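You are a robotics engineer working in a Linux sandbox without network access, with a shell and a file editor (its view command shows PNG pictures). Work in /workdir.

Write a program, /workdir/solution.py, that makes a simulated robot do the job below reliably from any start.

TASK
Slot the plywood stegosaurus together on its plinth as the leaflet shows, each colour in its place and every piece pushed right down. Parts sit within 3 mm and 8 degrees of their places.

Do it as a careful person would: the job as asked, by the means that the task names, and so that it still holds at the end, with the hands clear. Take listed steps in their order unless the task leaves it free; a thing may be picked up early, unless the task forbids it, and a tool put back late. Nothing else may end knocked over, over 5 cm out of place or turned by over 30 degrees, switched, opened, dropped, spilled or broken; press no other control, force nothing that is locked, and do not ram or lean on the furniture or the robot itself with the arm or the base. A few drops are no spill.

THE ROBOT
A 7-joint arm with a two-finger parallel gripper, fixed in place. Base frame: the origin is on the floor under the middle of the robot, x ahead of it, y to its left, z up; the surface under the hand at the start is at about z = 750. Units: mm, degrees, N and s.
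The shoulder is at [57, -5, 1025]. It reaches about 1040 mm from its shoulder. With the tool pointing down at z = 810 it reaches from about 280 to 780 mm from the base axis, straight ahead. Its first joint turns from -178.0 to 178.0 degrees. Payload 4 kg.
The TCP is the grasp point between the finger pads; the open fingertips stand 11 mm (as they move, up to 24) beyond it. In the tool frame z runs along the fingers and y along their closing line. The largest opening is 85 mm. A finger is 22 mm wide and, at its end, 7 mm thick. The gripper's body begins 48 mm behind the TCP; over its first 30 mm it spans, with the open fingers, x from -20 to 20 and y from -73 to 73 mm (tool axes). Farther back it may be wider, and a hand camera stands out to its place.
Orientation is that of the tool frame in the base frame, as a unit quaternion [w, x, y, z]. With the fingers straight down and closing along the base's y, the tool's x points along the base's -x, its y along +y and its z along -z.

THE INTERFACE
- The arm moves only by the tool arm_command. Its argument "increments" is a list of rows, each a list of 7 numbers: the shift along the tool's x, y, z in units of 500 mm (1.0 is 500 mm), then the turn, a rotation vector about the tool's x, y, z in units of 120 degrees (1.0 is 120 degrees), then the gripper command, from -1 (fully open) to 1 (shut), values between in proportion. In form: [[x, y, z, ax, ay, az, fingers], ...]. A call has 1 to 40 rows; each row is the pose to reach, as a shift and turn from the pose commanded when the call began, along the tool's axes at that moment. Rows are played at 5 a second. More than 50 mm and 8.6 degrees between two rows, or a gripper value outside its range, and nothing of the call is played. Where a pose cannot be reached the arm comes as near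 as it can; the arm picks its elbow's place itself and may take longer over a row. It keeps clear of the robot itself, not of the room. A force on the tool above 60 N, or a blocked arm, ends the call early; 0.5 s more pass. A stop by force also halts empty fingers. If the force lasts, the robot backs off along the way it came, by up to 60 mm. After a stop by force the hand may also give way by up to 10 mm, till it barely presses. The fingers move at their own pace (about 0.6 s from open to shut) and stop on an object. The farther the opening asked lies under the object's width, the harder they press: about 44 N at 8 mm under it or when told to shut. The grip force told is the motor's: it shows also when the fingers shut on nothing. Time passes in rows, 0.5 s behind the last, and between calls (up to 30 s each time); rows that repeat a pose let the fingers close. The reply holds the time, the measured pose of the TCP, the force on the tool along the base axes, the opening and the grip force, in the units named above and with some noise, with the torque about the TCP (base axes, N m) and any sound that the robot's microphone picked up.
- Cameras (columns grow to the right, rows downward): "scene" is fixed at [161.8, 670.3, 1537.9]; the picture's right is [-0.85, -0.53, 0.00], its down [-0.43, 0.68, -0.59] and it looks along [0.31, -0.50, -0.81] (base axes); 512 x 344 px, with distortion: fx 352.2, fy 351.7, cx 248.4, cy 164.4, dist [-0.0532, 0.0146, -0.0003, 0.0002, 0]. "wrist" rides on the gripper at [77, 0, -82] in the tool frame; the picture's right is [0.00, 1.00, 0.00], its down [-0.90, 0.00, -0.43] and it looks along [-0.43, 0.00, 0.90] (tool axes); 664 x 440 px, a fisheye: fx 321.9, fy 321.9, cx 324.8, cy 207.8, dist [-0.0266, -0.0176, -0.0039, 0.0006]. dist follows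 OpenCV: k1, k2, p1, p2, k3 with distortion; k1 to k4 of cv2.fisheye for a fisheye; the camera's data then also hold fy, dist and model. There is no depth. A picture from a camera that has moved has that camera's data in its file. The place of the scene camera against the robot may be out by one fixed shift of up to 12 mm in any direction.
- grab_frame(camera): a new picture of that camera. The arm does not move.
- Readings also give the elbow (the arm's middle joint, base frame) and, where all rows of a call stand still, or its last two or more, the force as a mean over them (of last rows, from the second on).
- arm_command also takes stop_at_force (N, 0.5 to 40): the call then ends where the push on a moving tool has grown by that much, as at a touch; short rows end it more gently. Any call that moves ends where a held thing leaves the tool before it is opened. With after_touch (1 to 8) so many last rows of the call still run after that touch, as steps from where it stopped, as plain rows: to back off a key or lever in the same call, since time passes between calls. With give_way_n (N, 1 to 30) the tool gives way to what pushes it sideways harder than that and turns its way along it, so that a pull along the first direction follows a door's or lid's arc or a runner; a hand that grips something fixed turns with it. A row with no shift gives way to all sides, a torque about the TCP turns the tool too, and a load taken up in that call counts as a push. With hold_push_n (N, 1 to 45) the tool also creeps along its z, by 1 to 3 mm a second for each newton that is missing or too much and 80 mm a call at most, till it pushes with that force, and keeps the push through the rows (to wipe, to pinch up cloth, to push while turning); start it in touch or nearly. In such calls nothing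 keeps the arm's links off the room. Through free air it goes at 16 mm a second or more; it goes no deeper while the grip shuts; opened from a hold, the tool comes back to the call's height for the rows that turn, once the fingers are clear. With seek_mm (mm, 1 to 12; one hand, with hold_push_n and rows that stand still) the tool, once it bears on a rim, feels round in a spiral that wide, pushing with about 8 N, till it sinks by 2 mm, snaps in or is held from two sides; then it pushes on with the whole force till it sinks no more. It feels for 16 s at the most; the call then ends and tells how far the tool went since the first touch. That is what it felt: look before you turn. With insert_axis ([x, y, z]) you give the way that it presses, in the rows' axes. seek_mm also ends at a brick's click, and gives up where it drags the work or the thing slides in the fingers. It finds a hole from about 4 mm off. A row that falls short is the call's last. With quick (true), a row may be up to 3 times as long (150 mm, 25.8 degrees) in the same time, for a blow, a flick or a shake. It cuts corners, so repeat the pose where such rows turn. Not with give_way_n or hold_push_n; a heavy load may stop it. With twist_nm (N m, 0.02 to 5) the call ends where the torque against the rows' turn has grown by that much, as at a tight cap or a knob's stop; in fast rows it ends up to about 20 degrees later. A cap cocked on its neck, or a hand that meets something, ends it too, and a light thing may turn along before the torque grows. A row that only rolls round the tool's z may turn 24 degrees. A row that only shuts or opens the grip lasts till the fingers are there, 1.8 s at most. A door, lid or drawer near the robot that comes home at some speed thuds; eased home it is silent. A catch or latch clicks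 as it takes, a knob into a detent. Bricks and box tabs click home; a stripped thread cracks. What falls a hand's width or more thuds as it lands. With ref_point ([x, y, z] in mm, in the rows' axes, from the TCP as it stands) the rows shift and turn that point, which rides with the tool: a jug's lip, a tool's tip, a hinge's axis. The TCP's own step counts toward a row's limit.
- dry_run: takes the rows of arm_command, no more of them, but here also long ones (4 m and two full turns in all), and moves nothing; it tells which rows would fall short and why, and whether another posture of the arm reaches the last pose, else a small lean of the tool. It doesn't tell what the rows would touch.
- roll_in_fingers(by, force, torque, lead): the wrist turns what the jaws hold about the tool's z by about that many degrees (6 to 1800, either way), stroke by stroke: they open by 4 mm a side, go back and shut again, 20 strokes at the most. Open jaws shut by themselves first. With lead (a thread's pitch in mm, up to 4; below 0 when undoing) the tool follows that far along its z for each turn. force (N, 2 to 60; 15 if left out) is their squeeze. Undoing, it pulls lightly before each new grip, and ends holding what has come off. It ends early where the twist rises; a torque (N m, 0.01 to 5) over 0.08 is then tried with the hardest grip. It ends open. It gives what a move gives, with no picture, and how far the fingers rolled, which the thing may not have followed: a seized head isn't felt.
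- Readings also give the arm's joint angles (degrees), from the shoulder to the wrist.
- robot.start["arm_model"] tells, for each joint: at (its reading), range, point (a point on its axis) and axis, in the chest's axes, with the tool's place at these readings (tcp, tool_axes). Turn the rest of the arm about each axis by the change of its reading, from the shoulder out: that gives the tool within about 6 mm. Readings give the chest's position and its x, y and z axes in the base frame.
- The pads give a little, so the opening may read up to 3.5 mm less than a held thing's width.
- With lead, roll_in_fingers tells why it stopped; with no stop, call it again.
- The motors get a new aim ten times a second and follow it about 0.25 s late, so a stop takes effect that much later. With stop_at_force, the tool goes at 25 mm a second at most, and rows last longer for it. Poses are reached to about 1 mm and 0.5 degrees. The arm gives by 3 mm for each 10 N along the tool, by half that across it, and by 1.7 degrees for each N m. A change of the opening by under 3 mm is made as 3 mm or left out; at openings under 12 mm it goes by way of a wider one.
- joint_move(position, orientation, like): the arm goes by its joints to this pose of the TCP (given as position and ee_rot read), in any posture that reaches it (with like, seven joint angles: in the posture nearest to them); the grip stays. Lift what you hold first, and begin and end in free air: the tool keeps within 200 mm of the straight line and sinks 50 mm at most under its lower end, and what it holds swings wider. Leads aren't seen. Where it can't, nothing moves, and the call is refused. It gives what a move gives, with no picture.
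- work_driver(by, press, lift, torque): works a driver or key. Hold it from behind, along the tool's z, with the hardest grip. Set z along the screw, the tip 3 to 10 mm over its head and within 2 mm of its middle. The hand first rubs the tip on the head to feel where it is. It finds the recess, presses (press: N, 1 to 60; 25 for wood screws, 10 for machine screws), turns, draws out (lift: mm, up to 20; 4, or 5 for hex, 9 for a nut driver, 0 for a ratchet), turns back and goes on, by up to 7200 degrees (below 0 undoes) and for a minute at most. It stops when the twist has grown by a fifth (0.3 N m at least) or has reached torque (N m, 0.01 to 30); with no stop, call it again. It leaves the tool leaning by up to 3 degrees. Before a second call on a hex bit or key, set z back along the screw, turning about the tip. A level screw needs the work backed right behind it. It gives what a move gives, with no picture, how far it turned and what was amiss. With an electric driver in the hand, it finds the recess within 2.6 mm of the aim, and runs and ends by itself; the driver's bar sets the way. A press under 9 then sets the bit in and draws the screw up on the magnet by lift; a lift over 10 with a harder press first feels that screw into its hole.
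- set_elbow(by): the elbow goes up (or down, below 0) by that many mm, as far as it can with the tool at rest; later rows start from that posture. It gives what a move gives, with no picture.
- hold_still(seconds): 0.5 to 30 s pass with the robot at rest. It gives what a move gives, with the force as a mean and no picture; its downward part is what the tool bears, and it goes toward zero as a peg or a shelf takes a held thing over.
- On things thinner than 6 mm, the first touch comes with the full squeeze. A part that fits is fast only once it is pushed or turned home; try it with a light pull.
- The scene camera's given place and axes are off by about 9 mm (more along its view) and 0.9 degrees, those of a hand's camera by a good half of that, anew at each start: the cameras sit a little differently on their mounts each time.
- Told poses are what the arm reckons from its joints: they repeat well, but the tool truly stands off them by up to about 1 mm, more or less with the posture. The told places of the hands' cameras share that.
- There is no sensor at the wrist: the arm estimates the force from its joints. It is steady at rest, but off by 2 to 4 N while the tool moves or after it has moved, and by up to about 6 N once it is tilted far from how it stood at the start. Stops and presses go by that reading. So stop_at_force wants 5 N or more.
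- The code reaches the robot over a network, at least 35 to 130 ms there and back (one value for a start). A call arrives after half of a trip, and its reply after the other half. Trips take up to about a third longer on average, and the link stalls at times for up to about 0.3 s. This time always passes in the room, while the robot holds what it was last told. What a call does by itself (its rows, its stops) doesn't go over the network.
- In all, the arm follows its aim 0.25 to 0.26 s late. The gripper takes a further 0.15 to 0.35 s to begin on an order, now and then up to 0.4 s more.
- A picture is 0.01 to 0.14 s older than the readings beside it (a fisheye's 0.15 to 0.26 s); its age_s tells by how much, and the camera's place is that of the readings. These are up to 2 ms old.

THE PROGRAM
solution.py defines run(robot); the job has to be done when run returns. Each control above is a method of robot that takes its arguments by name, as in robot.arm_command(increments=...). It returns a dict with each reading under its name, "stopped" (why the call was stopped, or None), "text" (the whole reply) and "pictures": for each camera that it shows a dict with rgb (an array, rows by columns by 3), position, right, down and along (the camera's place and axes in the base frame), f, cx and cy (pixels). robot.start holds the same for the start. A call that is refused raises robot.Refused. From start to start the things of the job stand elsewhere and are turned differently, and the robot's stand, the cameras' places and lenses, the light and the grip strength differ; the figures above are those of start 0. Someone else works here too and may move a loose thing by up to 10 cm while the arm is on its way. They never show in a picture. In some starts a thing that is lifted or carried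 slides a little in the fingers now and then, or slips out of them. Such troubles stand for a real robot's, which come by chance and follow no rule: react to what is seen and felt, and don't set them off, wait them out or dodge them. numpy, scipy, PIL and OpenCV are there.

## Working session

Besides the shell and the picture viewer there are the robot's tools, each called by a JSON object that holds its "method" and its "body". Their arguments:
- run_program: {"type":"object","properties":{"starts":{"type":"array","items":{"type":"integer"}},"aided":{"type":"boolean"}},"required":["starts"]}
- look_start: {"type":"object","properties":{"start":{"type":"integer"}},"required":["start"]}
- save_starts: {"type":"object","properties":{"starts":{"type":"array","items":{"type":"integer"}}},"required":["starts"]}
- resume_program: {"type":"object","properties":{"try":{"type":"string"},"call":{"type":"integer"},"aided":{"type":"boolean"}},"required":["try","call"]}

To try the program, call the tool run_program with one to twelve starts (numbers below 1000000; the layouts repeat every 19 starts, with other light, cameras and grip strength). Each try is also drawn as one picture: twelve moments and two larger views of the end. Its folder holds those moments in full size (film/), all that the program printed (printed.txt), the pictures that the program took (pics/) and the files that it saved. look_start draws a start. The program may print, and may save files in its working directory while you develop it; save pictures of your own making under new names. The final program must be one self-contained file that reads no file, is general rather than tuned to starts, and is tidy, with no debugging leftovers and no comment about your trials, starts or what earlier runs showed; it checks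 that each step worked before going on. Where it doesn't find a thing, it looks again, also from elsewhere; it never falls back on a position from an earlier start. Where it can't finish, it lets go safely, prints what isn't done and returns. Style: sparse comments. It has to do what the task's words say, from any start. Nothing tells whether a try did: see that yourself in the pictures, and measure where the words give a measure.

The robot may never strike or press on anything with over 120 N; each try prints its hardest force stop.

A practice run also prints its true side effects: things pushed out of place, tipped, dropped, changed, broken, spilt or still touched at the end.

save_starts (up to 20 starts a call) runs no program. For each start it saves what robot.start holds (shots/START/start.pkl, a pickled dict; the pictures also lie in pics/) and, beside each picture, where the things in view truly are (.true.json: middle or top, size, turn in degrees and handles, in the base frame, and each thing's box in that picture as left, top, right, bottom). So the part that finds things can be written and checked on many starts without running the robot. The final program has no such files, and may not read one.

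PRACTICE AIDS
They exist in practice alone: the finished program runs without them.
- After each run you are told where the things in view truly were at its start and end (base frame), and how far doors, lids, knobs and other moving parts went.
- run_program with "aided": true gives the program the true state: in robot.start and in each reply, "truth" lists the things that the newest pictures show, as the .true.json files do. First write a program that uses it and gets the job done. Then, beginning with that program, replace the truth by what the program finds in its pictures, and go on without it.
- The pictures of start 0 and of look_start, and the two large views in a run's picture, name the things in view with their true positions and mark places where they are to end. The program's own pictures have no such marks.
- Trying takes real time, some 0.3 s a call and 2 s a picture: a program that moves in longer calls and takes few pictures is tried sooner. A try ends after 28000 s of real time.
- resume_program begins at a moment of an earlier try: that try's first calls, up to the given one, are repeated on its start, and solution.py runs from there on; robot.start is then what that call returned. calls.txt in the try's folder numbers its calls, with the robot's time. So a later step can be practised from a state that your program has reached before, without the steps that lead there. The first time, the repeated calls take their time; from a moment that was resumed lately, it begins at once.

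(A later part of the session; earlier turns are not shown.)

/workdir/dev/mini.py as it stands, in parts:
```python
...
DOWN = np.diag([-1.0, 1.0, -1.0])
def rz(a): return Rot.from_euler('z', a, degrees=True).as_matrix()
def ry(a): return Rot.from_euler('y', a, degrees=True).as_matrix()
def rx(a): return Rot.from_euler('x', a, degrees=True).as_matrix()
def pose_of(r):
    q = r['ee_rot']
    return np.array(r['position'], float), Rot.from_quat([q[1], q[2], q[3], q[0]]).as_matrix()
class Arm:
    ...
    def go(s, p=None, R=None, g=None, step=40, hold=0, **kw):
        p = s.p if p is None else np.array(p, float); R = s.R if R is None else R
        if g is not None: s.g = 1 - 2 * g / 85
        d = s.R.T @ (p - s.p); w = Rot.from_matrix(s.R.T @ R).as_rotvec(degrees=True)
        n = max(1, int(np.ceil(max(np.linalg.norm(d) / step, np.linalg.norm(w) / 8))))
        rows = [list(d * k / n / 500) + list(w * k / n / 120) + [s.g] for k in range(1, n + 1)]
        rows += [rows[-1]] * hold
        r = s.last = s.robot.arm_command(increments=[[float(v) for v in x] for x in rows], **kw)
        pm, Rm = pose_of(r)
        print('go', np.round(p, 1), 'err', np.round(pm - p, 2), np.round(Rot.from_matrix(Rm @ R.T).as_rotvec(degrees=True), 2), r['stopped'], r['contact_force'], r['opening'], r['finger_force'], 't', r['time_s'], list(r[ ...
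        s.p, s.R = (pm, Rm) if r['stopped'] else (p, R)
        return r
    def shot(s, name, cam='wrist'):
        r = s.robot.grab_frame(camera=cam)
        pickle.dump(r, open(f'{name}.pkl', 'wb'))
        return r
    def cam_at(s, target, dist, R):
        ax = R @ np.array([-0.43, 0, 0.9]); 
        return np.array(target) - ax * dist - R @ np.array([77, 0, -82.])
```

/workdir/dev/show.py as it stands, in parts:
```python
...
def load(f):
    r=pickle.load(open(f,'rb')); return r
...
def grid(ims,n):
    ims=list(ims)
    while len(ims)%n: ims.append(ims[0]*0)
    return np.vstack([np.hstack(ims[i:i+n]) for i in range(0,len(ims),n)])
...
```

View /workdir/v/a.png

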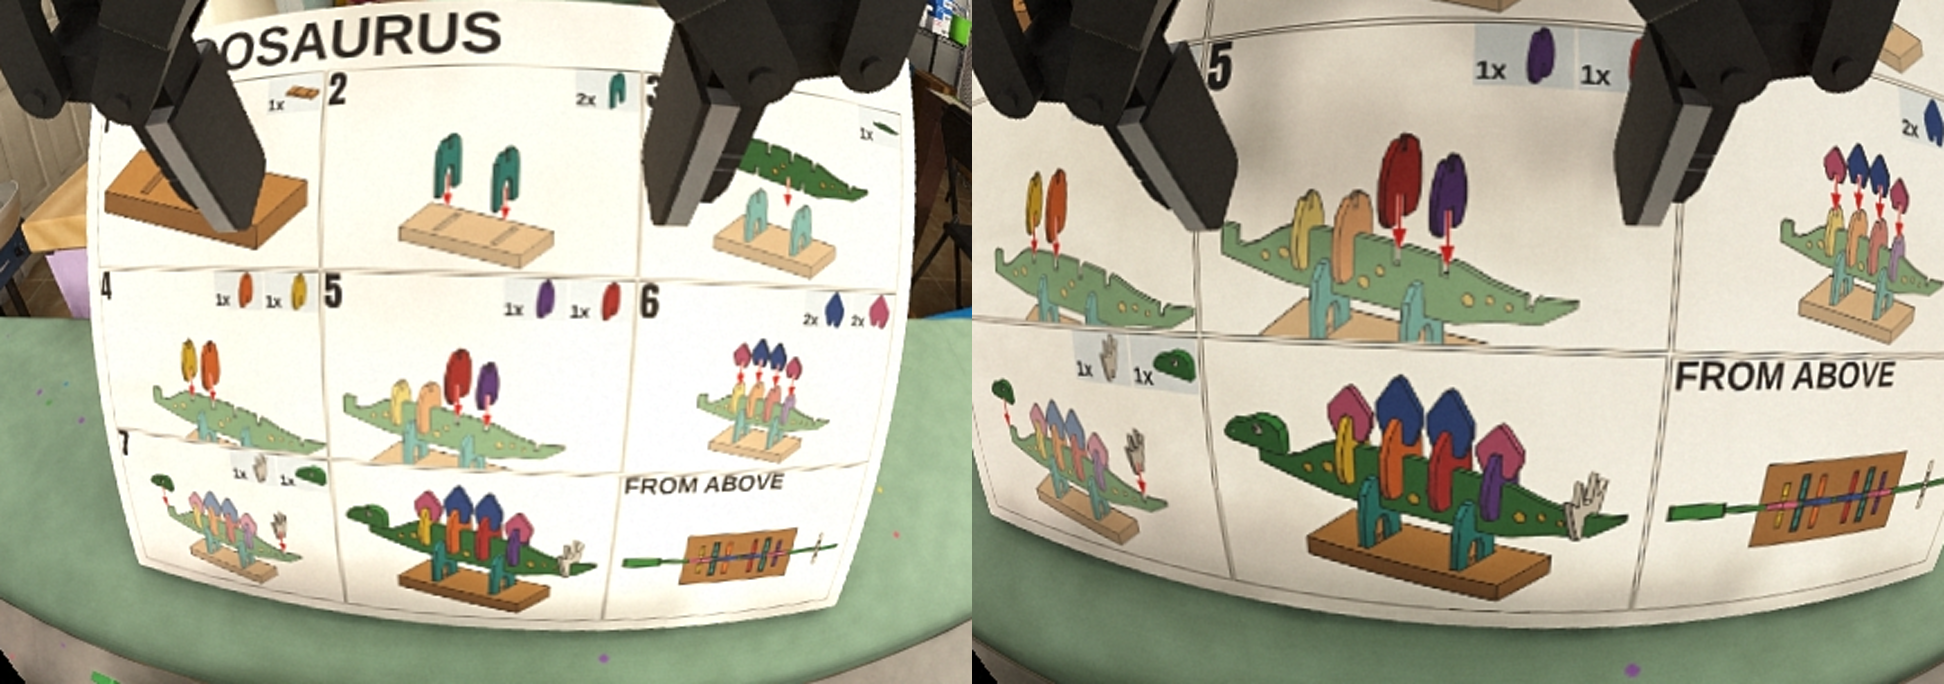

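View /workdir/v/b.png

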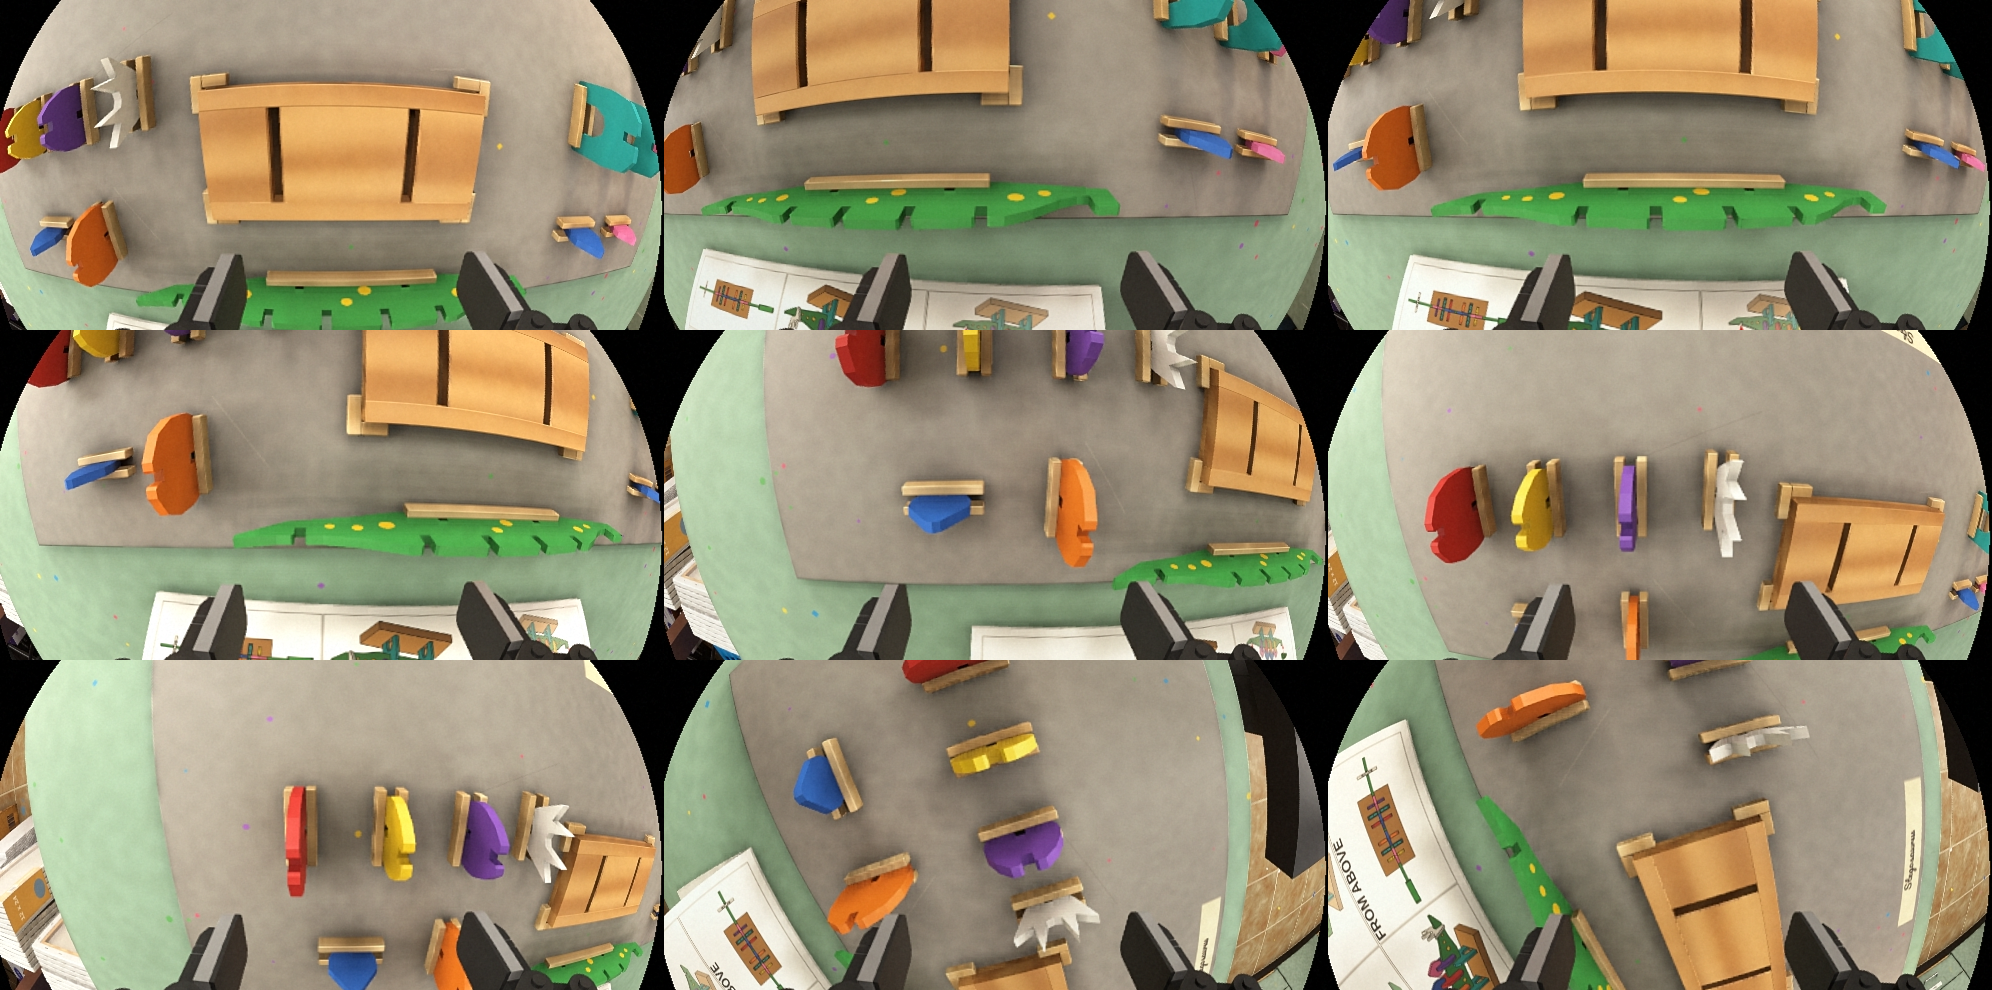

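```bash
cd /workdir; python3 - <<'EOF'
s=open('dev/mini.py').read()
s=s.replace("s.p, s.R = (pm, Rm) if r['stopped'] else (p, R)","s.p, s.R = (pm, Rm) if r['stopped'] or np.linalg.norm(pm-p)>8 or np.linalg.norm(Rm-R)>.1 else (p, R)")
s=s.replace("pickle.dump(r, open","r['reading'] = {k: v for k, v in s.last.items() if k != 'pictures'}\n        pickle.dump(r, open")
s+='''    def jm(s, p, R, like=None):
        q = Rot.from_matrix(R).as_quat()
        kw = {} if like is None else dict(like=like)
        r = s.last = s.robot.joint_move(position=[float(v) for v in p], orientation=[float(q[3]), float(q[0]), float(q[1]), float(q[2])], **kw)
        print(r['text']); s.p, s.R = np.array(p, float), R
'''
open('dev/mini.py','w').write(s)
EOF
cat dev/mini.py > solution.py; cat >> solution.py <<'EOF'
def run(robot):
    a = Arm(robot)
    a.jm([520, 245, 1000], rz(-90) @ DOWN, [25, 30, 0, 80, 0, 70, 65])
    items = [('leg', 480, 435, 831, -180, (370, 430)), ('red', 480, -55, 823, -180, (380, -80)), ('yellow', 480, 0, 815, -180, (380, 20)),
             ('tail', 475, 110, 813, -180, (380, 120)), ('blue', 580, -20, 811, -90, (350, 220)), ('pink', 580, 540, 801, -90, (350, 300)),
             ('body', 625, 242, 811, -90, (560, 245))]
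    for name, x, y, top, yaw, (dx, dy) in items:
        R = rz(yaw) @ DOWN
        a.go([x, y, 900], R, g=26)
        a.go([x, y, top + 6], hold=1); a.shot(name + '_pre')
        a.go(g=0, hold=3); a.shot(name + '_grip')
        a.go([x, y, top + 30], step=8, hold=1)
        a.go([x, y, 900], hold=1); a.shot(name + '_held')
        h = top + 6 - 759
        if name == 'body':
            a.go([520, 245, 920], R)
            dx = 500; base = 777
        else: base = 759
        Rt = R @ rx(25)
        foot = np.array([dx, dy, base + 4])
        a.go(foot - Rt[:, 2] * h + [0, 0, 50], Rt)
        a.go(foot - Rt[:, 2] * h, step=15, hold=1)
        a.go(g=50, hold=3)
        a.go(a.p - Rt[:, 2] * 50)
        a.go([a.p[0], a.p[1], 920], R, g=85)
        tr = a.shot(name + '_t')['truth']
        t = [t for t in tr if t['tilt'] > 45]
        t = min(t, key=lambda t: np.hypot(t['centre'][0] - dx, t['centre'][1] - dy)) if t else None
        print(name, t)
        if t is None: continue
        c = np.array(t['centre'])
        spots = [(c + [0, k, 0], yy) for k in (-110, -40, 40, 110) for yy in (-180,)] if name == 'body' else [(c, -90), (c, -180)]
        for i, (cc, yy) in enumerate(spots):
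            Rc = rz(yy) @ DOWN @ ry(25.5)
            a.go(a.cam_at(cc, 185 if name != 'body' else 160, Rc), Rc, hold=2); a.shot(f'{name}_flat{i}')
        a.go([a.p[0], a.p[1], 920], R)
    c = np.array([385, 537, 772])
    for i, yy in enumerate((-29 - 90, -29 - 180, -29 - 270)):
        Rc = rz(yy) @ DOWN @ ry(-20)
        a.go(a.cam_at(c, 200, Rc), Rc, hold=2); a.shot(f'head{i}')
    a.go([a.p[0], a.p[1], 920])
    R = rz(-29 - 180) @ DOWN
    a.go([385, 537, 900], R, g=40)
    a.go([385, 537, 790], hold=1); a.go(g=0, hold=3); a.go([385, 537, 850], hold=1); a.shot('head_held')
    Rt = R @ rx(45)
    a.go([385, 537, 850], Rt); a.go([385, 537, 800], Rt); a.go(g=50, hold=3); a.go([385, 537, 900], R, g=85)
    t = [t for t in a.shot('head_t')['truth'] if 'head' in t['name']][0]; print(t)
    for i, yy in enumerate((-29 - 90, -29 - 180, -29 - 270)):
        for j, k in enumerate((25.5, -25)):
            Rc = rz(yy) @ DOWN @ ry(k)
            a.go(a.cam_at(t['centre'], 185, Rc), Rc, hold=2); a.shot(f'headflat{i}{j}')
EOF
```

```text
(no output)
```

{"method": "run_program", "body": {"starts": [0], "aided": true}}

```text
start 0: the program ran to its end; ended at 224 s after 168 calls; force stops 0; side effects: none; picture: runs/004_start0/film.png
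truly, at the start (base frame, mm): leg piece middle [480.0, 435.0, 795.0], turned 0.0 degrees; leg piece middle [480.0, 490.0, 795.0], turned 0.0 degrees; dinosaur body middle [625.0, 242.0, 785.0], turned -90.0 degrees; rib piece middle [480.0, 0.0, 787.0], turned 0.0 degrees; rib piece middle [580.0, 55.0, 791.0], turned 0.0 degrees; rib piece middle [480.0, -55.0, 791.0], turned 0.0 degrees; rib piece middle [480.0, 55.0, 787.0], turned 0.0 degrees; back plate middle [480.0, 545.0, 780.0], turned 0.0 degrees; back plate middle [580.0, 460.0, 785.0], turned -90.0 degrees; back plate middle [580.0, -20.0, 785.0], turned -90.0 degrees; back plate middle [580.0, 540.0, 780.0], turned -90.0 degrees; dinosaur head middle [385.0, 537.0, 772.0], turned -29.0 degrees; tail piece middle [475.0, 110.0, 786.0], turned 0.0 degrees; dinosaur plinth middle [520.0, 245.0, 768.0], turned -90.0 degrees; dinosaur board middle [480.0, 245.0, 760.0], turned -90.0 degrees; dinosaur leaflet middle [802.0, 199.0, 883.0], turned -93.0 degrees
truly, at the end (base frame, mm): leg piece middle [370.0, 389.0, 762.0], turned 0.0 degrees; leg piece middle [480.0, 490.0, 795.0], turned 0.0 degrees; dinosaur body middle [625.0, 242.0, 785.0], turned -90.0 degrees; rib piece middle [380.0, -12.0, 762.0], turned 0.0 degrees; rib piece middle [580.0, 55.0, 791.0], turned 0.0 degrees; rib piece middle [380.0, -117.0, 762.0], turned 0.0 degrees; back plate middle [480.0, 545.0, 780.0], turned 0.0 degrees; back plate middle [580.0, 460.0, 785.0], turned -90.0 degrees; back plate middle [380.0, 220.0, 762.0], turned -90.0 degrees; back plate middle [580.0, 540.0, 780.0], turned -90.0 degrees; dinosaur head middle [410.0, 573.0, 766.0], turned -32.0 degrees; tail piece middle [380.0, 87.0, 762.0], turned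 0.0 degrees; dinosaur board middle [480.0, 245.0, 760.0], turned -90.0 degrees; dinosaur plinth middle [520.0, 245.0, 768.0], turned -90.0 degrees
[345.9 180.  814.4] err [ 0.29  0.5  -0.03] [ 0.11 -0.04  0.03] None [0.8, -0.1, -1.3] 85.3 0.1 t 173.0 []
go [345.9 260.  814.4] err [ 0.09  0.1  -0.43] [ 0.11 -0.04  0.03] None [0.5, 1.2, -0.6] 85.3 0.2 t 174.5 []
go [345.9 330.  814.4] err [ 0.49 -0.1  -0.23] [ 0.11 -0.04  0.03] None [0.9, -0.5, -2.0] 85.3 0.1 t 176.1 []
go [345.9 330.  920. ] err [-0.11  0.5   0.  ] [ 0.16  0.32 -0.16] None [0.1, -0.2, 0.1] 85.3 0.1 t 179.2 []
go [405.3 573.7 861. ] err [-11.85 -45.41  10.69] [ 3.74 -1.07  5.39] None [1.9, -0.7, 0.2] 85.3 0.1 t 182.0 []
go [421.7 516.7 861. ] err [-0.41 -0.85 -0.11] [ 0.28  0.04 -0.21] None [3.3, 0.1, 0.5] 85.3 0.1 t 185.5 []
go [364.7 500.3 861. ] err [-0.15  0.01  0.49] [ 0.27 -0.01 -0.09] None [0.1, 0.5, -1.4] 85.3 0.0 t 189.0 []
go [364.7 500.3 920. ] err [ 0.05 -0.89  0.1 ] [ 0.26 -0.04  0.07] None [-0.1, 0.0, -1.5] 85.3 0.1 t 190.1 []
go [385. 537. 900.] err [-0.4 -0.2  0.6] [0.03 0.11 0.04] None [-0.2, -0.4, -0.3] 40.0 0.1 t 193.2 []
go [385. 537. 790.] err [ 0.  -0.7 -0.2] [ 0.03  0.11 -0.07] None [-0.5, 1.0, 1.8] 40.0 0.1 t 194.7 []
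go [385. 537. 790.] err [-0.1 -0.7 -0.1] [ 0.03  0.11 -0.07] None [-0.1, 1.0, 1.9] 14.8 43.8 t 196.7 []
go [385. 537. 850.] err [ 0.  -0.7  0.4] [ 0.03  0.11 -0.07] None [0.3, 0.5, -1.3] 14.8 44.0 t 197.8 []
go [385. 537. 850.] err [-0.2 -0.6  0.2] [ 0.13  0.22 -0.35] None [1.2, 1.4, 0.3] 14.8 44.5 t 199.7 []
go [385. 537. 800.] err [-0.1 -0.9 -0.2] [ 0.2  -0.11 -0.24] None [0.0, 1.8, 0.0] 14.8 44.0 t 200.8 []
go [385. 537. 800.] err [ 0.4 -0.2 -0.3] [ 0.2  -0.11 -0.24] None [-0.1, 1.6, -0.3] 49.6 0.1 t 202.8 []
go [385. 537. 900.] err [ 0.5 -0.5 -0.2] [ 0.22 -0.06  0.04] None [2.0, 0.0, -1.3] 85.3 0.0 t 205.5 []
{'name': 'dinosaur head', 'centre': [410.0, 573.0, 766.0], 'size': [53.0, 15.0, 26.0], 'yaw': -32.0, 'tilt': 90, 'foot_top_z': [759.0, 774.0]}
go [393.5 543.2 843.4] err [ 0.02 -0.1   0.43] [ 0.33 -0.03 -0.21] None [1.5, 0.4, 0.2] 85.3 0.1 t 209.7 []
go [428.4 606.3 841.5] err [-12.13 -23.46   0.79] [16.06 -8.64 -0.17] None [2.0, -0.2, -0.2] 85.3 0.0 t 212.1 []
go [380.2 589.5 843.4] err [-0.3   0.38 -0.37] [ 0.12 -0.19 -0.05] None [0.0, 0.3, -1.8] 85.3 0.1 t 215.7 []
go [443.3 554.6 841.5] err [-0.06 -0.17  0.39] [ 0.03 -0.21 -0.07] None [2.6, -0.7, 1.3] 85.3 0.0 t 218.2 []
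go [426.5 602.8 843.4] err [  7.38 -27.2   -0.87] [28.94  7.98 45.  ] None [2.9, -0.4, 0.4] 85.3 0.1 t 220.7 []
go [391.6 539.7 841.5] err [0.63 0.26 0.09] [ 0.24 -0.22  0.21] None [1.4, 0.4, -0.1] 85.3 0.1 t 223.8 []
```

```bash
cd /workdir; grep -v "^go" runs/004_start0/printed.txt | cut -c1-200; awk '/^go/' runs/004_start0/printed.txt | grep -E " (43|44|42|45)\.[0-9] t" | cut -c1-150 | head -12;  awk '/^go/' runs/004_start0/printed.txt | sed -n '72,110p' | cut -c1-130
```

```text
time_s: 5.2
position: [519.9, 244.4, 1000.3]
ee_rot: [0.0, 0.706, 0.708, -0.001]
contact_force: [1.5, -0.2, -0.5]
torque: [0.11, 0.19, -0.08]
opening: 85.3
finger_force: 0.1
joint angles: [30.1, 30.9, 3.8, 73.2, -2.0, 76.1, 63.9]
elbow: [250.0, 104.0, 1386.1]
chest position: [0.0, -0.1, 1024.6]
chest axes: [[1.0, 0.0, 0.0], [0.0, 1.0, 0.0], [0.0, 0.0, 1.0]]
leg {'name': 'leg piece', 'centre': [370.0, 389.0, 762.0], 'size': [58.0, 6.0, 72.0], 'yaw': 0.0, 'tilt': 90, 'foot_top_z': [759.0, 765.0]}
red {'name': 'rib piece', 'centre': [380.0, -117.0, 762.0], 'size': [56.0, 6.0, 64.0], 'yaw': 0.0, 'tilt': 90, 'foot_top_z': [759.0, 765.0]}
yellow {'name': 'rib piece', 'centre': [380.0, -12.0, 762.0], 'size': [46.0, 6.0, 56.0], 'yaw': 0.0, 'tilt': 90, 'foot_top_z': [759.0, 765.0]}
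tail {'name': 'tail piece', 'centre': [380.0, 87.0, 762.0], 'size': [54.0, 6.0, 54.0], 'yaw': 0.0, 'tilt': 90, 'foot_top_z': [759.0, 765.0]}
blue {'name': 'back plate', 'centre': [380.0, 220.0, 762.0], 'size': [35.0, 6.0, 52.0], 'yaw': -90.0, 'tilt': 90, 'foot_top_z': [759.0, 765.0]}
pink {'name': 'back plate', 'centre': [380.0, 220.0, 762.0], 'size': [35.0, 6.0, 52.0], 'yaw': -90.0, 'tilt': 90, 'foot_top_z': [759.0, 765.0]}
body {'name': 'back plate', 'centre': [380.0, 220.0, 762.0], 'size': [35.0, 6.0, 52.0], 'yaw': -90.0, 'tilt': 90, 'foot_top_z': [759.0, 765.0]}
{'name': 'dinosaur head', 'centre': [410.0, 573.0, 766.0], 'size': [53.0, 15.0, 26.0], 'yaw': -32.0, 'tilt': 90, 'foot_top_z': [759.0, 774.0]}
go [480. 435. 837.] err [-0.1  0.3 -0.2] [ 0.23  0.11 -0.  ] None [2.0, 1.1, -0.8] 6.0 43.5 t 11.6 []
go [480. 435. 861.] err [ 0.3  0.4 -0.2] [ 0.23  0.11 -0.  ] None [1.0, -0.1, -1.3] 6.0 43.0 t 13.1 []
go [480. 435. 900.] err [ 0.3 -0.2  0.1] [ 0.23  0.11 -0.  ] None [0.4, -0.1, -0.7] 6.0 43.4 t 14.1 []
go [370.  397.  883.7] err [-0.7  -0.14  0.51] [-0.04  0.22  0.05] None [0.1, 0.2, -0.9] 6.0 42.7 t 15.8 []
go [370.  397.  833.7] err [-0.3  -0.04 -0.39] [-0.04  0.22  0.05] None [0.1, 0.6, 0.3] 6.0 43.3 t 17.4 []
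go [480. -55. 829.] err [-0.2 -0.4  0.2] [ 0.  0. -0.] None [1.9, -0.9, -1.2] 6.0 43.0 t 36.4 []
go [480. -55. 853.] err [0.1 0.  0. ] [ 0.  0. -0.] None [1.3, 0.6, -2.3] 6.0 43.1 t 37.9 []
go [480. -55. 900.] err [0.1 0.  0. ] [ 0.  0. -0.] None [0.5, -0.1, -2.7] 6.0 43.4 t 39.1 []
go [ 380.  -109.6  876.4] err [0.   0.38 0.06] [ 0.07 -0.34 -0.07] None [2.5, -1.2, -0.2] 6.0 42.9 t 40.7 []
go [ 380.  -109.6  826.4] err [0.   0.08 0.26] [ 0.07 -0.11 -0.02] None [0.4, -0.8, -0.8] 6.0 42.8 t 42.3 []
go [480.   0. 821.] err [-0.4  0.5  0.6] [-0.23 -0.23 -0.  ] None [1.7, 0.1, -0.5] 6.0 43.1 t 62.2 []
go [480.   0. 845.] err [-0.3  0.3  0.5] [-0.23 -0.23 -0.  ] None [2.1, 0.4, -1.4] 6.0 43.1 t 63.7 []
go [370.3 300.  806.5] err [ 0.11 -0.1  -0.3 ] [ 0.38 -0.09 -0.17] None [2.0, 0.5, 1.5] 0.0 32.5 t 142.3 []
go [370.3 300.  806.5] err [ 0.01  0.   -0.3 ] [ 0.38 -0.09 -0.17] None [2.0, 0.4, 1.6] 50.4 0.0 t 144.3 []
go [391.4 300.  851.8] err [-0.62  0.1  -0.02] [ 0.38 -0.09 -0.17] None [1.4, -1.5, 0.3] 50.4 0.1 t 145.4 []
go [391.4 300.  920. ] err [-0.32 -1.    0.2 ] [ 0.24 -0.08 -0.16] None [0.5, -0.3, -0.8] 85.3 0.1 t 146.8 []
go [380.  185.9 839.4] err [-0.1  -0.52 -0.57] [ 0.08 -0.1   0.06] None [0.1, -0.3, -0.1] 85.3 0.0 t 148.7 []
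go [345.9 220.  839.4] err [-0.02  0.1  -0.37] [ 0.05 -0.38 -0.22] None [-1.0, 0.5, -2.1] 85.3 0.1 t 152.5 []
go [345.9 220.  920. ] err [-0.42 -0.4  -0.3 ] [ 0.32 -0.16  0.16] None [1.7, -0.5, -0.6] 85.3 0.0 t 155.6 []
go [625. 242. 900.] err [-170.   -13.5   11.1] [ 0.08 -0.08 -0.16] None [1.1, -0.9, -0.4] 26.5 0.0 t 157.2 []
go [625. 242. 817.] err [-167.8  -13.6   92.9] [ 0.   -0.16 -0.49] None [0.9, 0.0, -0.7] 26.5 0.1 t 157.9 []
go [457.2 228.4 909.9] err [-0.1  0.   0. ] [0. 0. 0.] None [0.9, 0.0, -0.7] 0.0 32.6 t 159.9 []
go [625. 242. 841.] err [-166.5  -12.7   67.8] [0. 0. 0.] None [0.7, 0.2, -0.5] 0.0 32.2 t 160.8 []
go [625. 242. 900.] err [-165.6  -12.2    8.5] [ 0.32 -0.33 -0.49] None [-0.1, 0.0, -0.5] 0.0 32.1 t 161.6 []
go [520. 245. 920.] err [-58.8 -14.3 -11.4] [ 0.41 -0.57 -1.13] None [-0.1, -0.3, -0.3] 0.0 32.2 t 162.5 []
go [524.5 245.  883.6] err [-63.31 -14.5   24.13] [  0.15 -25.73  -1.21] None [0.5, -0.1, -0.3] 0.0 32.8 t 163.3 []
go [524.5 245.  833.6] err [-60.41 -13.4   69.13] [-0.16  0.17 -0.49] None [-0.4, 0.0, -1.0] 0.0 31.7 t 164.1 []
go [464.1 231.6 902.7] err [0. 0. 0.] [0. 0. 0.] None [-0.4, 0.0, -1.0] 50.4 0.0 t 166.1 []
go [485.2 231.6 948. ] err [-19.83   0.5  -38.02] [ 0.08 -0.08 -0.32] None [0.6, -1.0, -0.8] 50.4 0.0 t 166.9 []
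go [465.4 232.1 920. ] err [-1.2  0.5 -8.3] [ 0.32 -0.65 -2.11] None [1.4, 0.1, -0.3] 85.3 0.1 t 168.2 []
go [345.9 110.  814.4] err [17.99 16.5  14.47] [-3.06  2.73 12.5 ] None [0.7, 1.2, -1.9] 85.3 0.1 t 171.3 []
go [345.9 180.  814.4] err [ 0.29  0.5  -0.03] [ 0.11 -0.04  0.03] None [0.8, -0.1, -1.3] 85.3 0.1 t 173.0 []
go [345.9 260.  814.4] err [ 0.09  0.1  -0.43] [ 0.11 -0.04  0.03] None [0.5, 1.2, -0.6] 85.3 0.2 t 174.5 []
go [345.9 330.  814.4] err [ 0.49 -0.1  -0.23] [ 0.11 -0.04  0.03] None [0.9, -0.5, -2.0] 85.3 0.1 t 176.1 []
go [345.9 330.  920. ] err [-0.11  0.5   0.  ] [ 0.16  0.32 -0.16] None [0.1, -0.2, 0.1] 85.3 0.1 t 179.2 []
go [405.3 573.7 861. ] err [-11.85 -45.41  10.69] [ 3.74 -1.07  5.39] None [1.9, -0.7, 0.2] 85.3 0.1 t 182.0 []
go [421.7 516.7 861. ] err [-0.41 -0.85 -0.11] [ 0.28  0.04 -0.21] None [3.3, 0.1, 0.5] 85.3 0.1 t 185.5 []
go [364.7 500.3 861. ] err [-0.15  0.01  0.49] [ 0.27 -0.01 -0.09] None [0.1, 0.5, -1.4] 85.3 0.0 t 189.0 []
go [364.7 500.3 920. ] err [ 0.05 -0.89  0.1 ] [ 0.26 -0.04  0.07] None [-0.1, 0.0, -1.5] 85.3 0.1 t 190.1 []
go [385. 537. 900.] err [-0.4 -0.2  0.6] [0.03 0.11 0.04] None [-0.2, -0.4, -0.3] 40.0 0.1 t 193.2 []
go [385. 537. 790.] err [ 0.  -0.7 -0.2] [ 0.03  0.11 -0.07] None [-0.5, 1.0, 1.8] 40.0 0.1 t 194.7 []
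go [385. 537. 790.] err [-0.1 -0.7 -0.1] [ 0.03  0.11 -0.07] None [-0.1, 1.0, 1.9] 14.8 43.8 t 196.7 []
go [385. 537. 850.] err [ 0.  -0.7  0.4] [ 0.03  0.11 -0.07] None [0.3, 0.5, -1.3] 14.8 44.0 t 197.8 []
go [385. 537. 850.] err [-0.2 -0.6  0.2] [ 0.13  0.22 -0.35] None [1.2, 1.4, 0.3] 14.8 44.5 t 199.7 []
go [385. 537. 800.] err [-0.1 -0.9 -0.2] [ 0.2  -0.11 -0.24] None [0.0, 1.8, 0.0] 14.8 44.0 t 200.8 []
go [385. 537. 800.] err [ 0.4 -0.2 -0.3] [ 0.2  -0.11 -0.24] None [-0.1, 1.6, -0.3] 49.6 0.1 t 202.8 []
go [385. 537. 900.] err [ 0.5 -0.5 -0.2] [ 0.22 -0.06  0.04] None [2.0, 0.0, -1.3] 85.3 0.0 t 205.5 []
go [393.5 543.2 843.4] err [ 0.02 -0.1   0.43] [ 0.33 -0.03 -0.21] None [1.5, 0.4, 0.2] 85.3 0.1 t 209.7 []
go [428.4 606.3 841.5] err [-12.13 -23.46   0.79] [16.06 -8.64 -0.17] None [2.0, -0.2, -0.2] 85.3 0.0 t 212.1 []
go [380.2 589.5 843.4] err [-0.3   0.38 -0.37] [ 0.12 -0.19 -0.05] None [0.0, 0.3, -1.8] 85.3 0.1 t 215.7 []
go [443.3 554.6 841.5] err [-0.06 -0.17  0.39] [ 0.03 -0.21 -0.07] None [2.6, -0.7, 1.3] 85.3 0.0 t 218.2 []
```

View /workdir/runs/004_start0/film.png

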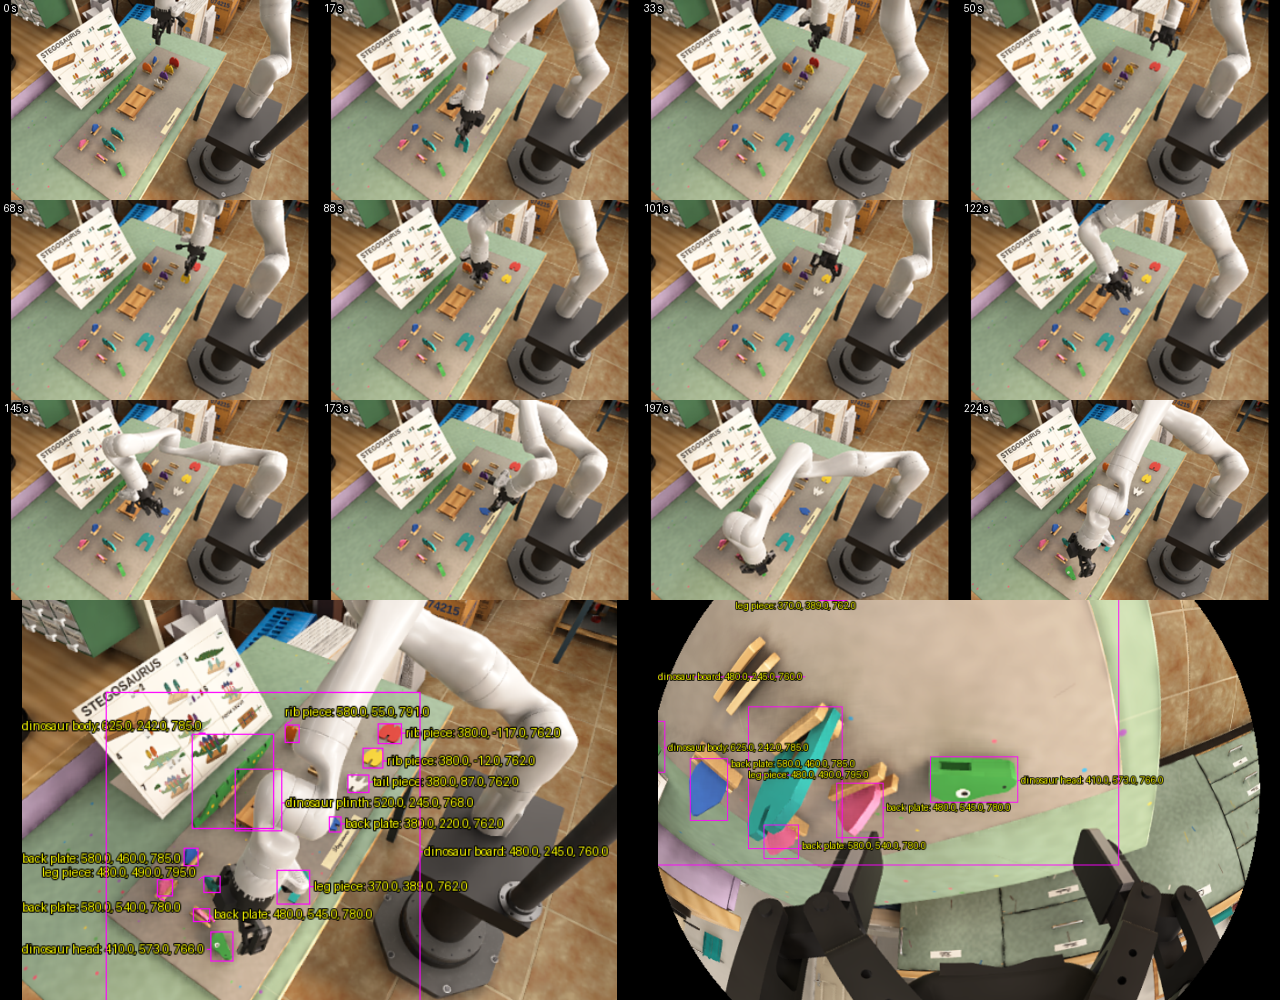

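```bash
cd /workdir; cat > dev/cam.py <<'EOF'
import numpy as np, cv2, pickle
from scipy.spatial.transform import Rotation as Rot
class Cam:
    def __init__(s, pic, cal=np.zeros(6)):
        R = np.array([pic['right'], pic['down'], pic['along']], float).T
        R = Rot.from_matrix(R).as_matrix()
        s.p = np.array(pic['position'], float) + R @ cal[:3]
        s.R = R @ Rot.from_rotvec(cal[3:6], degrees=True).as_matrix()
        s.pic = pic; s.f = np.array([pic['f'], pic['fy']]); s.c = np.array([pic['cx'], pic['cy']]); s.k = np.array(pic['dist'], float)
        if len(cal) > 6: s.f = s.f * (1 + cal[6] / 100); s.c = s.c + cal[7:9]; s.k = s.k + np.r_[cal[9] / 100, 0, 0, 0]
    def proj(s, X):
        q = (np.asarray(X, float) - s.p) @ s.R
        r = np.hypot(q[..., 0], q[..., 1]) + 1e-9
        t = np.arctan2(r, q[..., 2]); t2 = t * t; k = s.k
        d = t * (1 + t2 * (k[0] + t2 * (k[1] + t2 * (k[2] + t2 * k[3]))))
        return q[..., :2] * (d / r)[..., None] * s.f + s.c
    def ray(s, uv):
        m = (np.asarray(uv, float) - s.c) / s.f; d = np.linalg.norm(m, axis=-1) + 1e-9; t = d.copy(); k = s.k
        for _ in range(12):
            t2 = t * t; t = d / (1 + t2 * (k[0] + t2 * (k[1] + t2 * (k[2] + t2 * k[3]))))
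        v = np.concatenate([m * (np.sin(t) / d)[..., None], np.cos(t)[..., None]], -1)
        return v @ s.R.T
    def rect(s, o, u, v, ur, vr, k):
        U, V = np.meshgrid(np.arange(ur[0], ur[1], 1 / k), np.arange(vr[1], vr[0], -1 / k))
        uv = s.proj(np.array(o) + U[..., None] * np.array(u) + V[..., None] * np.array(v)).astype(np.float32)
        return cv2.remap(np.ascontiguousarray(s.pic['rgb'][..., ::-1]), uv[..., 0], uv[..., 1], cv2.INTER_CUBIC)
def cam(f, cal=np.zeros(6)): return Cam(pickle.load(open(f, 'rb'))['pictures']['wrist'], cal)
EOF
python3 -c "
from dev.show import *
from dev.cam import *
d='runs/004_start0/'
ims=[]
for n,c,u,v in [('leg',(370,389,765),(1,0,0),(0,-1,0)),('red',(380,-117,765),(1,0,0),(0,-1,0)),('yellow',(380,-12,765),(1,0,0),(0,-1,0)),('tail',(380,87,765),(1,0,0),(0,-1,0)),('blue',(380,220,765),(0,1,0),(1,0,0))]:
    ims.append(cam(d+n+'_flat1.pkl').rect(c,u,v,(-40,40),(-45,45),5))
a=np.radians(-32)
for k in ('00','10','11','21'): ims.append(cam(d+f'headflat{k}.pkl').rect((410,573,774),(np.cos(a),np.sin(a),0),(-np.sin(a),np.cos(a),0),(-40,40),(-45,45),5))
cv2.imwrite('v/a.png',grid(ims,5))
cv2.imwrite('v/b.png',grid([img(d+f'{n}.pkl')[60:400,170:480] for n in ['leg_pre','leg_grip','leg_held','red_held','yellow_held','tail_held','blue_pre','blue_grip','blue_held','head_held']],5))
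"
```

```text
(no output)
```

View /workdir/v/a.png

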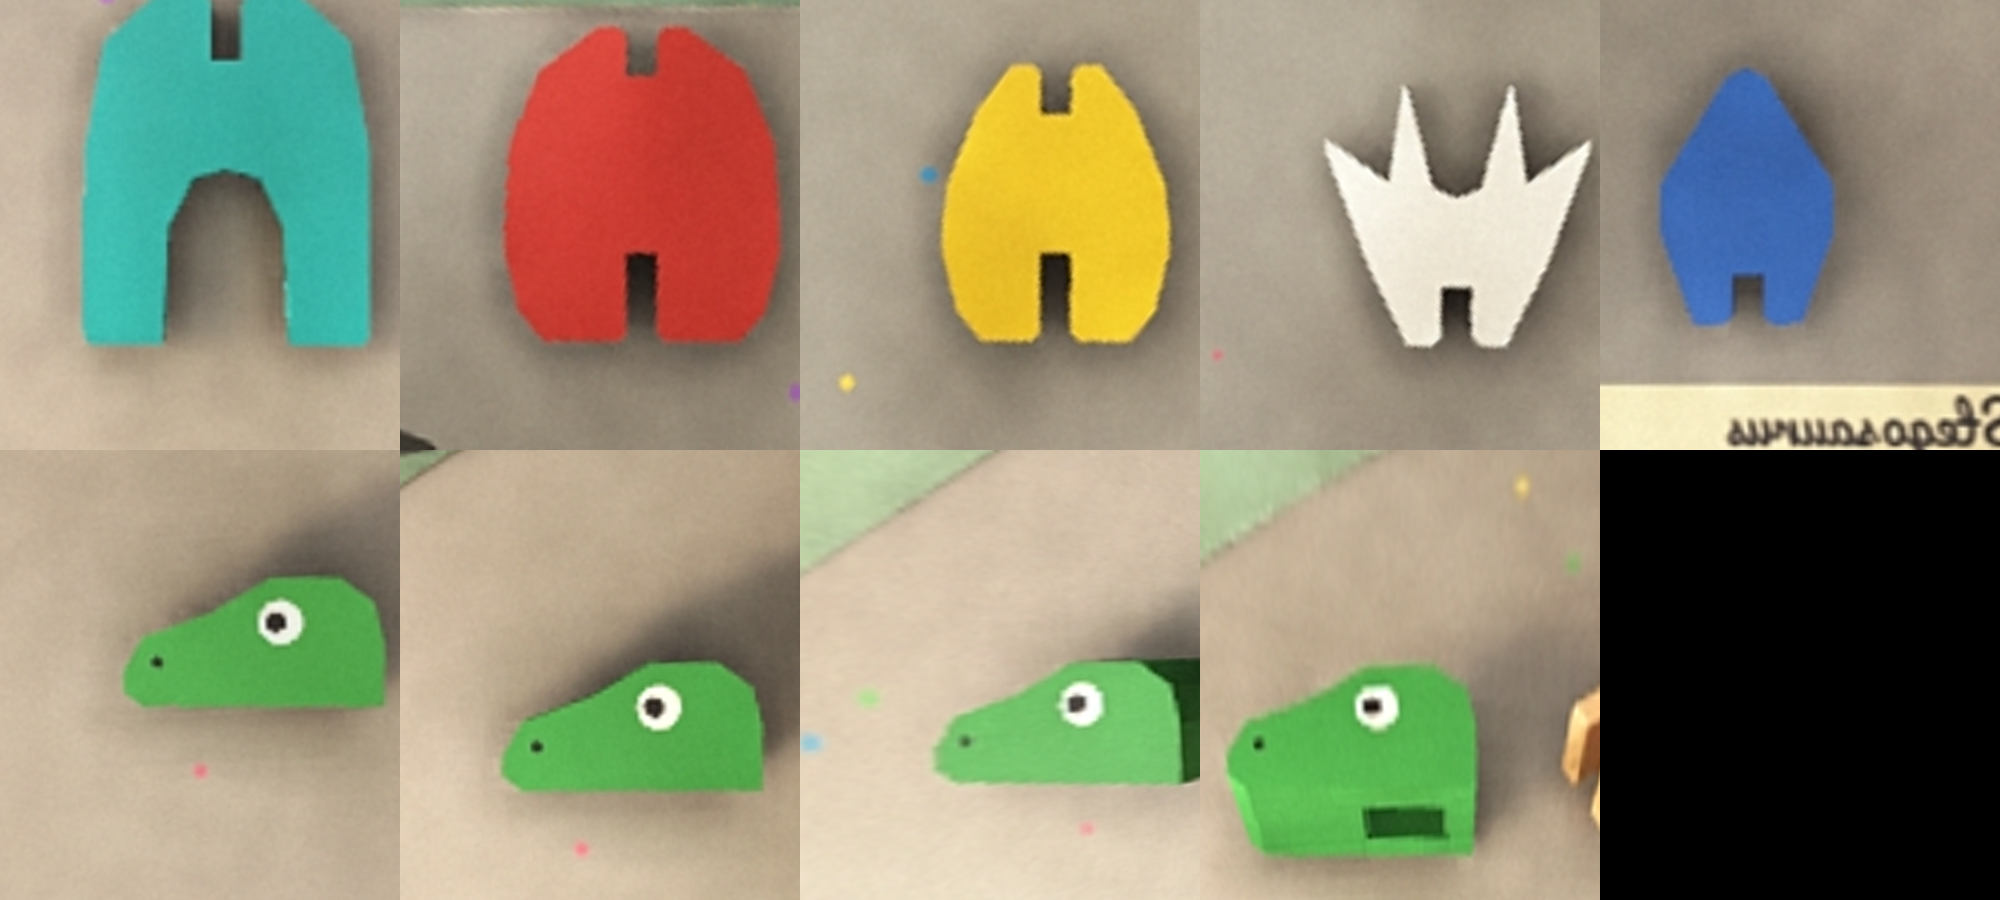

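View /workdir/v/b.png

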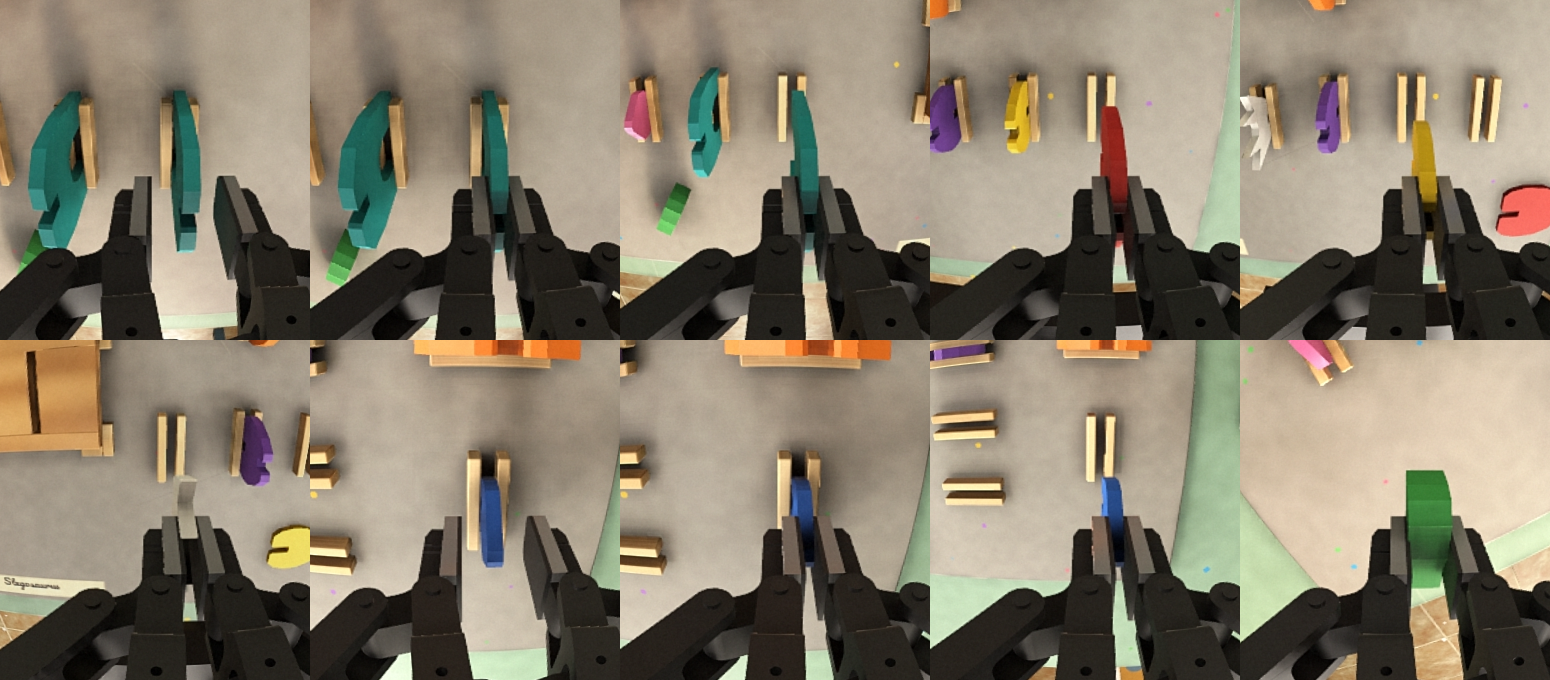

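```bash
cd /workdir; cat >> dev/mini.py <<'EOF'
    def tr(s, p, R):
        az = np.degrees(np.arctan2(p[1], p[0] - 60)); y = R[:, 1]
        yaw = np.degrees(np.arctan2(-y[0], y[1]))
        j7 = (180 - az + yaw + 180) % 360 - 180
        q = Rot.from_matrix(R).as_quat()
        r = s.last = s.robot.joint_move(position=[float(v) for v in p], orientation=[float(q[3]), float(q[0]), float(q[1]), float(q[2])], like=[float(az), 35, 0, 80, 0, 65, float(j7)])
        pm, Rm = pose_of(r)
        print('tr', np.round(p, 1), 'err', np.round(pm - p, 2), r['stopped'], r['joint angles'], r['time_s']); s.p, s.R = np.array(p, float), R
EOF
cat dev/mini.py > solution.py; cat >> solution.py <<'EOF'
def run(robot):
    a = Arm(robot)
    for i, (x, y, z, yaw, t) in enumerate([(520,245,900,-180,0),(520,245,840,-180,25),(520,245,840,-90,25),(520,245,860,-270,0),(520,245,860,0,0),(520,245,860,-90,-20),(520,245,860,-180,-20)]):
        R = rz(yaw) @ DOWN @ ry(t)
        p = a.cam_at([x, y, 777], z - 777 + 90, R)
        a.tr(p + [0, 0, 60], R); a.go(p, hold=2); a.shot(f'pl{i}'); a.go(p + [0, 0, 60])
    for g in (85, 70, 55, 40, 26, 16, 10, 0):
        a.go(g=g, hold=4); a.shot(f'fing{g}')
    items = [('pink', 580, 540, 801, -90, (400, 440)), ('body', 625, 242, 811, -90, (390, 245))]
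    for name, x, y, top, yaw, (dx, dy) in items:
        R = rz(yaw) @ DOWN
        a.tr([x, y, 920], R); a.go(g=26, hold=2)
        a.go([x, y, top + 6], hold=1); a.shot(name + '_pre')
        a.go(g=0, hold=3); a.shot(name + '_grip')
        a.go([x, y, top + 30], step=8, hold=1)
        a.go([x, y, 920], hold=1); a.shot(name + '_held')
        h = top + 6 - 759
        Rt = R @ rx(25)
        foot = np.array([dx, dy, 759 + 4])
        a.tr(foot - Rt[:, 2] * h + [0, 0, 100], Rt)
        a.go(foot - Rt[:, 2] * h, step=15, hold=1)
        a.go(g=50, hold=3)
        a.go(a.p - Rt[:, 2] * 50)
        a.go([a.p[0], a.p[1], 920], R, g=85)
        tr = a.shot(name + '_t')['truth']
        t = [t for t in tr if t['tilt'] > 45]
        t = min(t, key=lambda t: np.hypot(t['centre'][0] - dx, t['centre'][1] - dy)) if t else None
        print(name, t)
        if t is None: continue
        c = np.array(t['centre'])
        spots = [(c + [0, k, 0], yy) for k in (-130, -80, -25, 25, 80, 130) for yy in (-180,)] if name == 'body' else [(c, -90), (c, -180)]
        for i, (cc, yy) in enumerate(spots):
            Rc = rz(yy) @ DOWN @ ry(25.5)
            p = a.cam_at(cc, 170, Rc)
            a.tr(p + [0, 0, 80], Rc)
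            a.go(p, Rc, hold=2); a.shot(f'{name}_flat{i}'); a.go(p + [0, 0, 80])
    R = rz(-29 - 180) @ DOWN
    a.tr([385, 537, 920], R); a.go(g=40, hold=1)
    a.go([385, 537, 790], hold=1); a.go(g=0, hold=3); a.go([385, 537, 920], hold=1)
    R = rz(-90) @ DOWN @ rx(-45)
    a.tr([540, 245, 920], R); a.go([540, 245, 815]); a.go(g=50, hold=3); a.go([540, 245, 920], g=85)
    t = [t for t in a.shot('head_t')['truth'] if 'head' in t['name']][0]; print(t)
    for i, yy in enumerate((-180, 0)):
        for j, k in enumerate((25.5, -25, -40)):
            Rc = rz(yy) @ DOWN @ ry(k); p = a.cam_at(t['centre'], 175, Rc)
            a.tr(p + [0, 0, 100], Rc); a.go(p, hold=2); a.shot(f'headflat{i}{j}'); a.go(p + [0, 0, 100])
EOF
```

```text
(no output)
```

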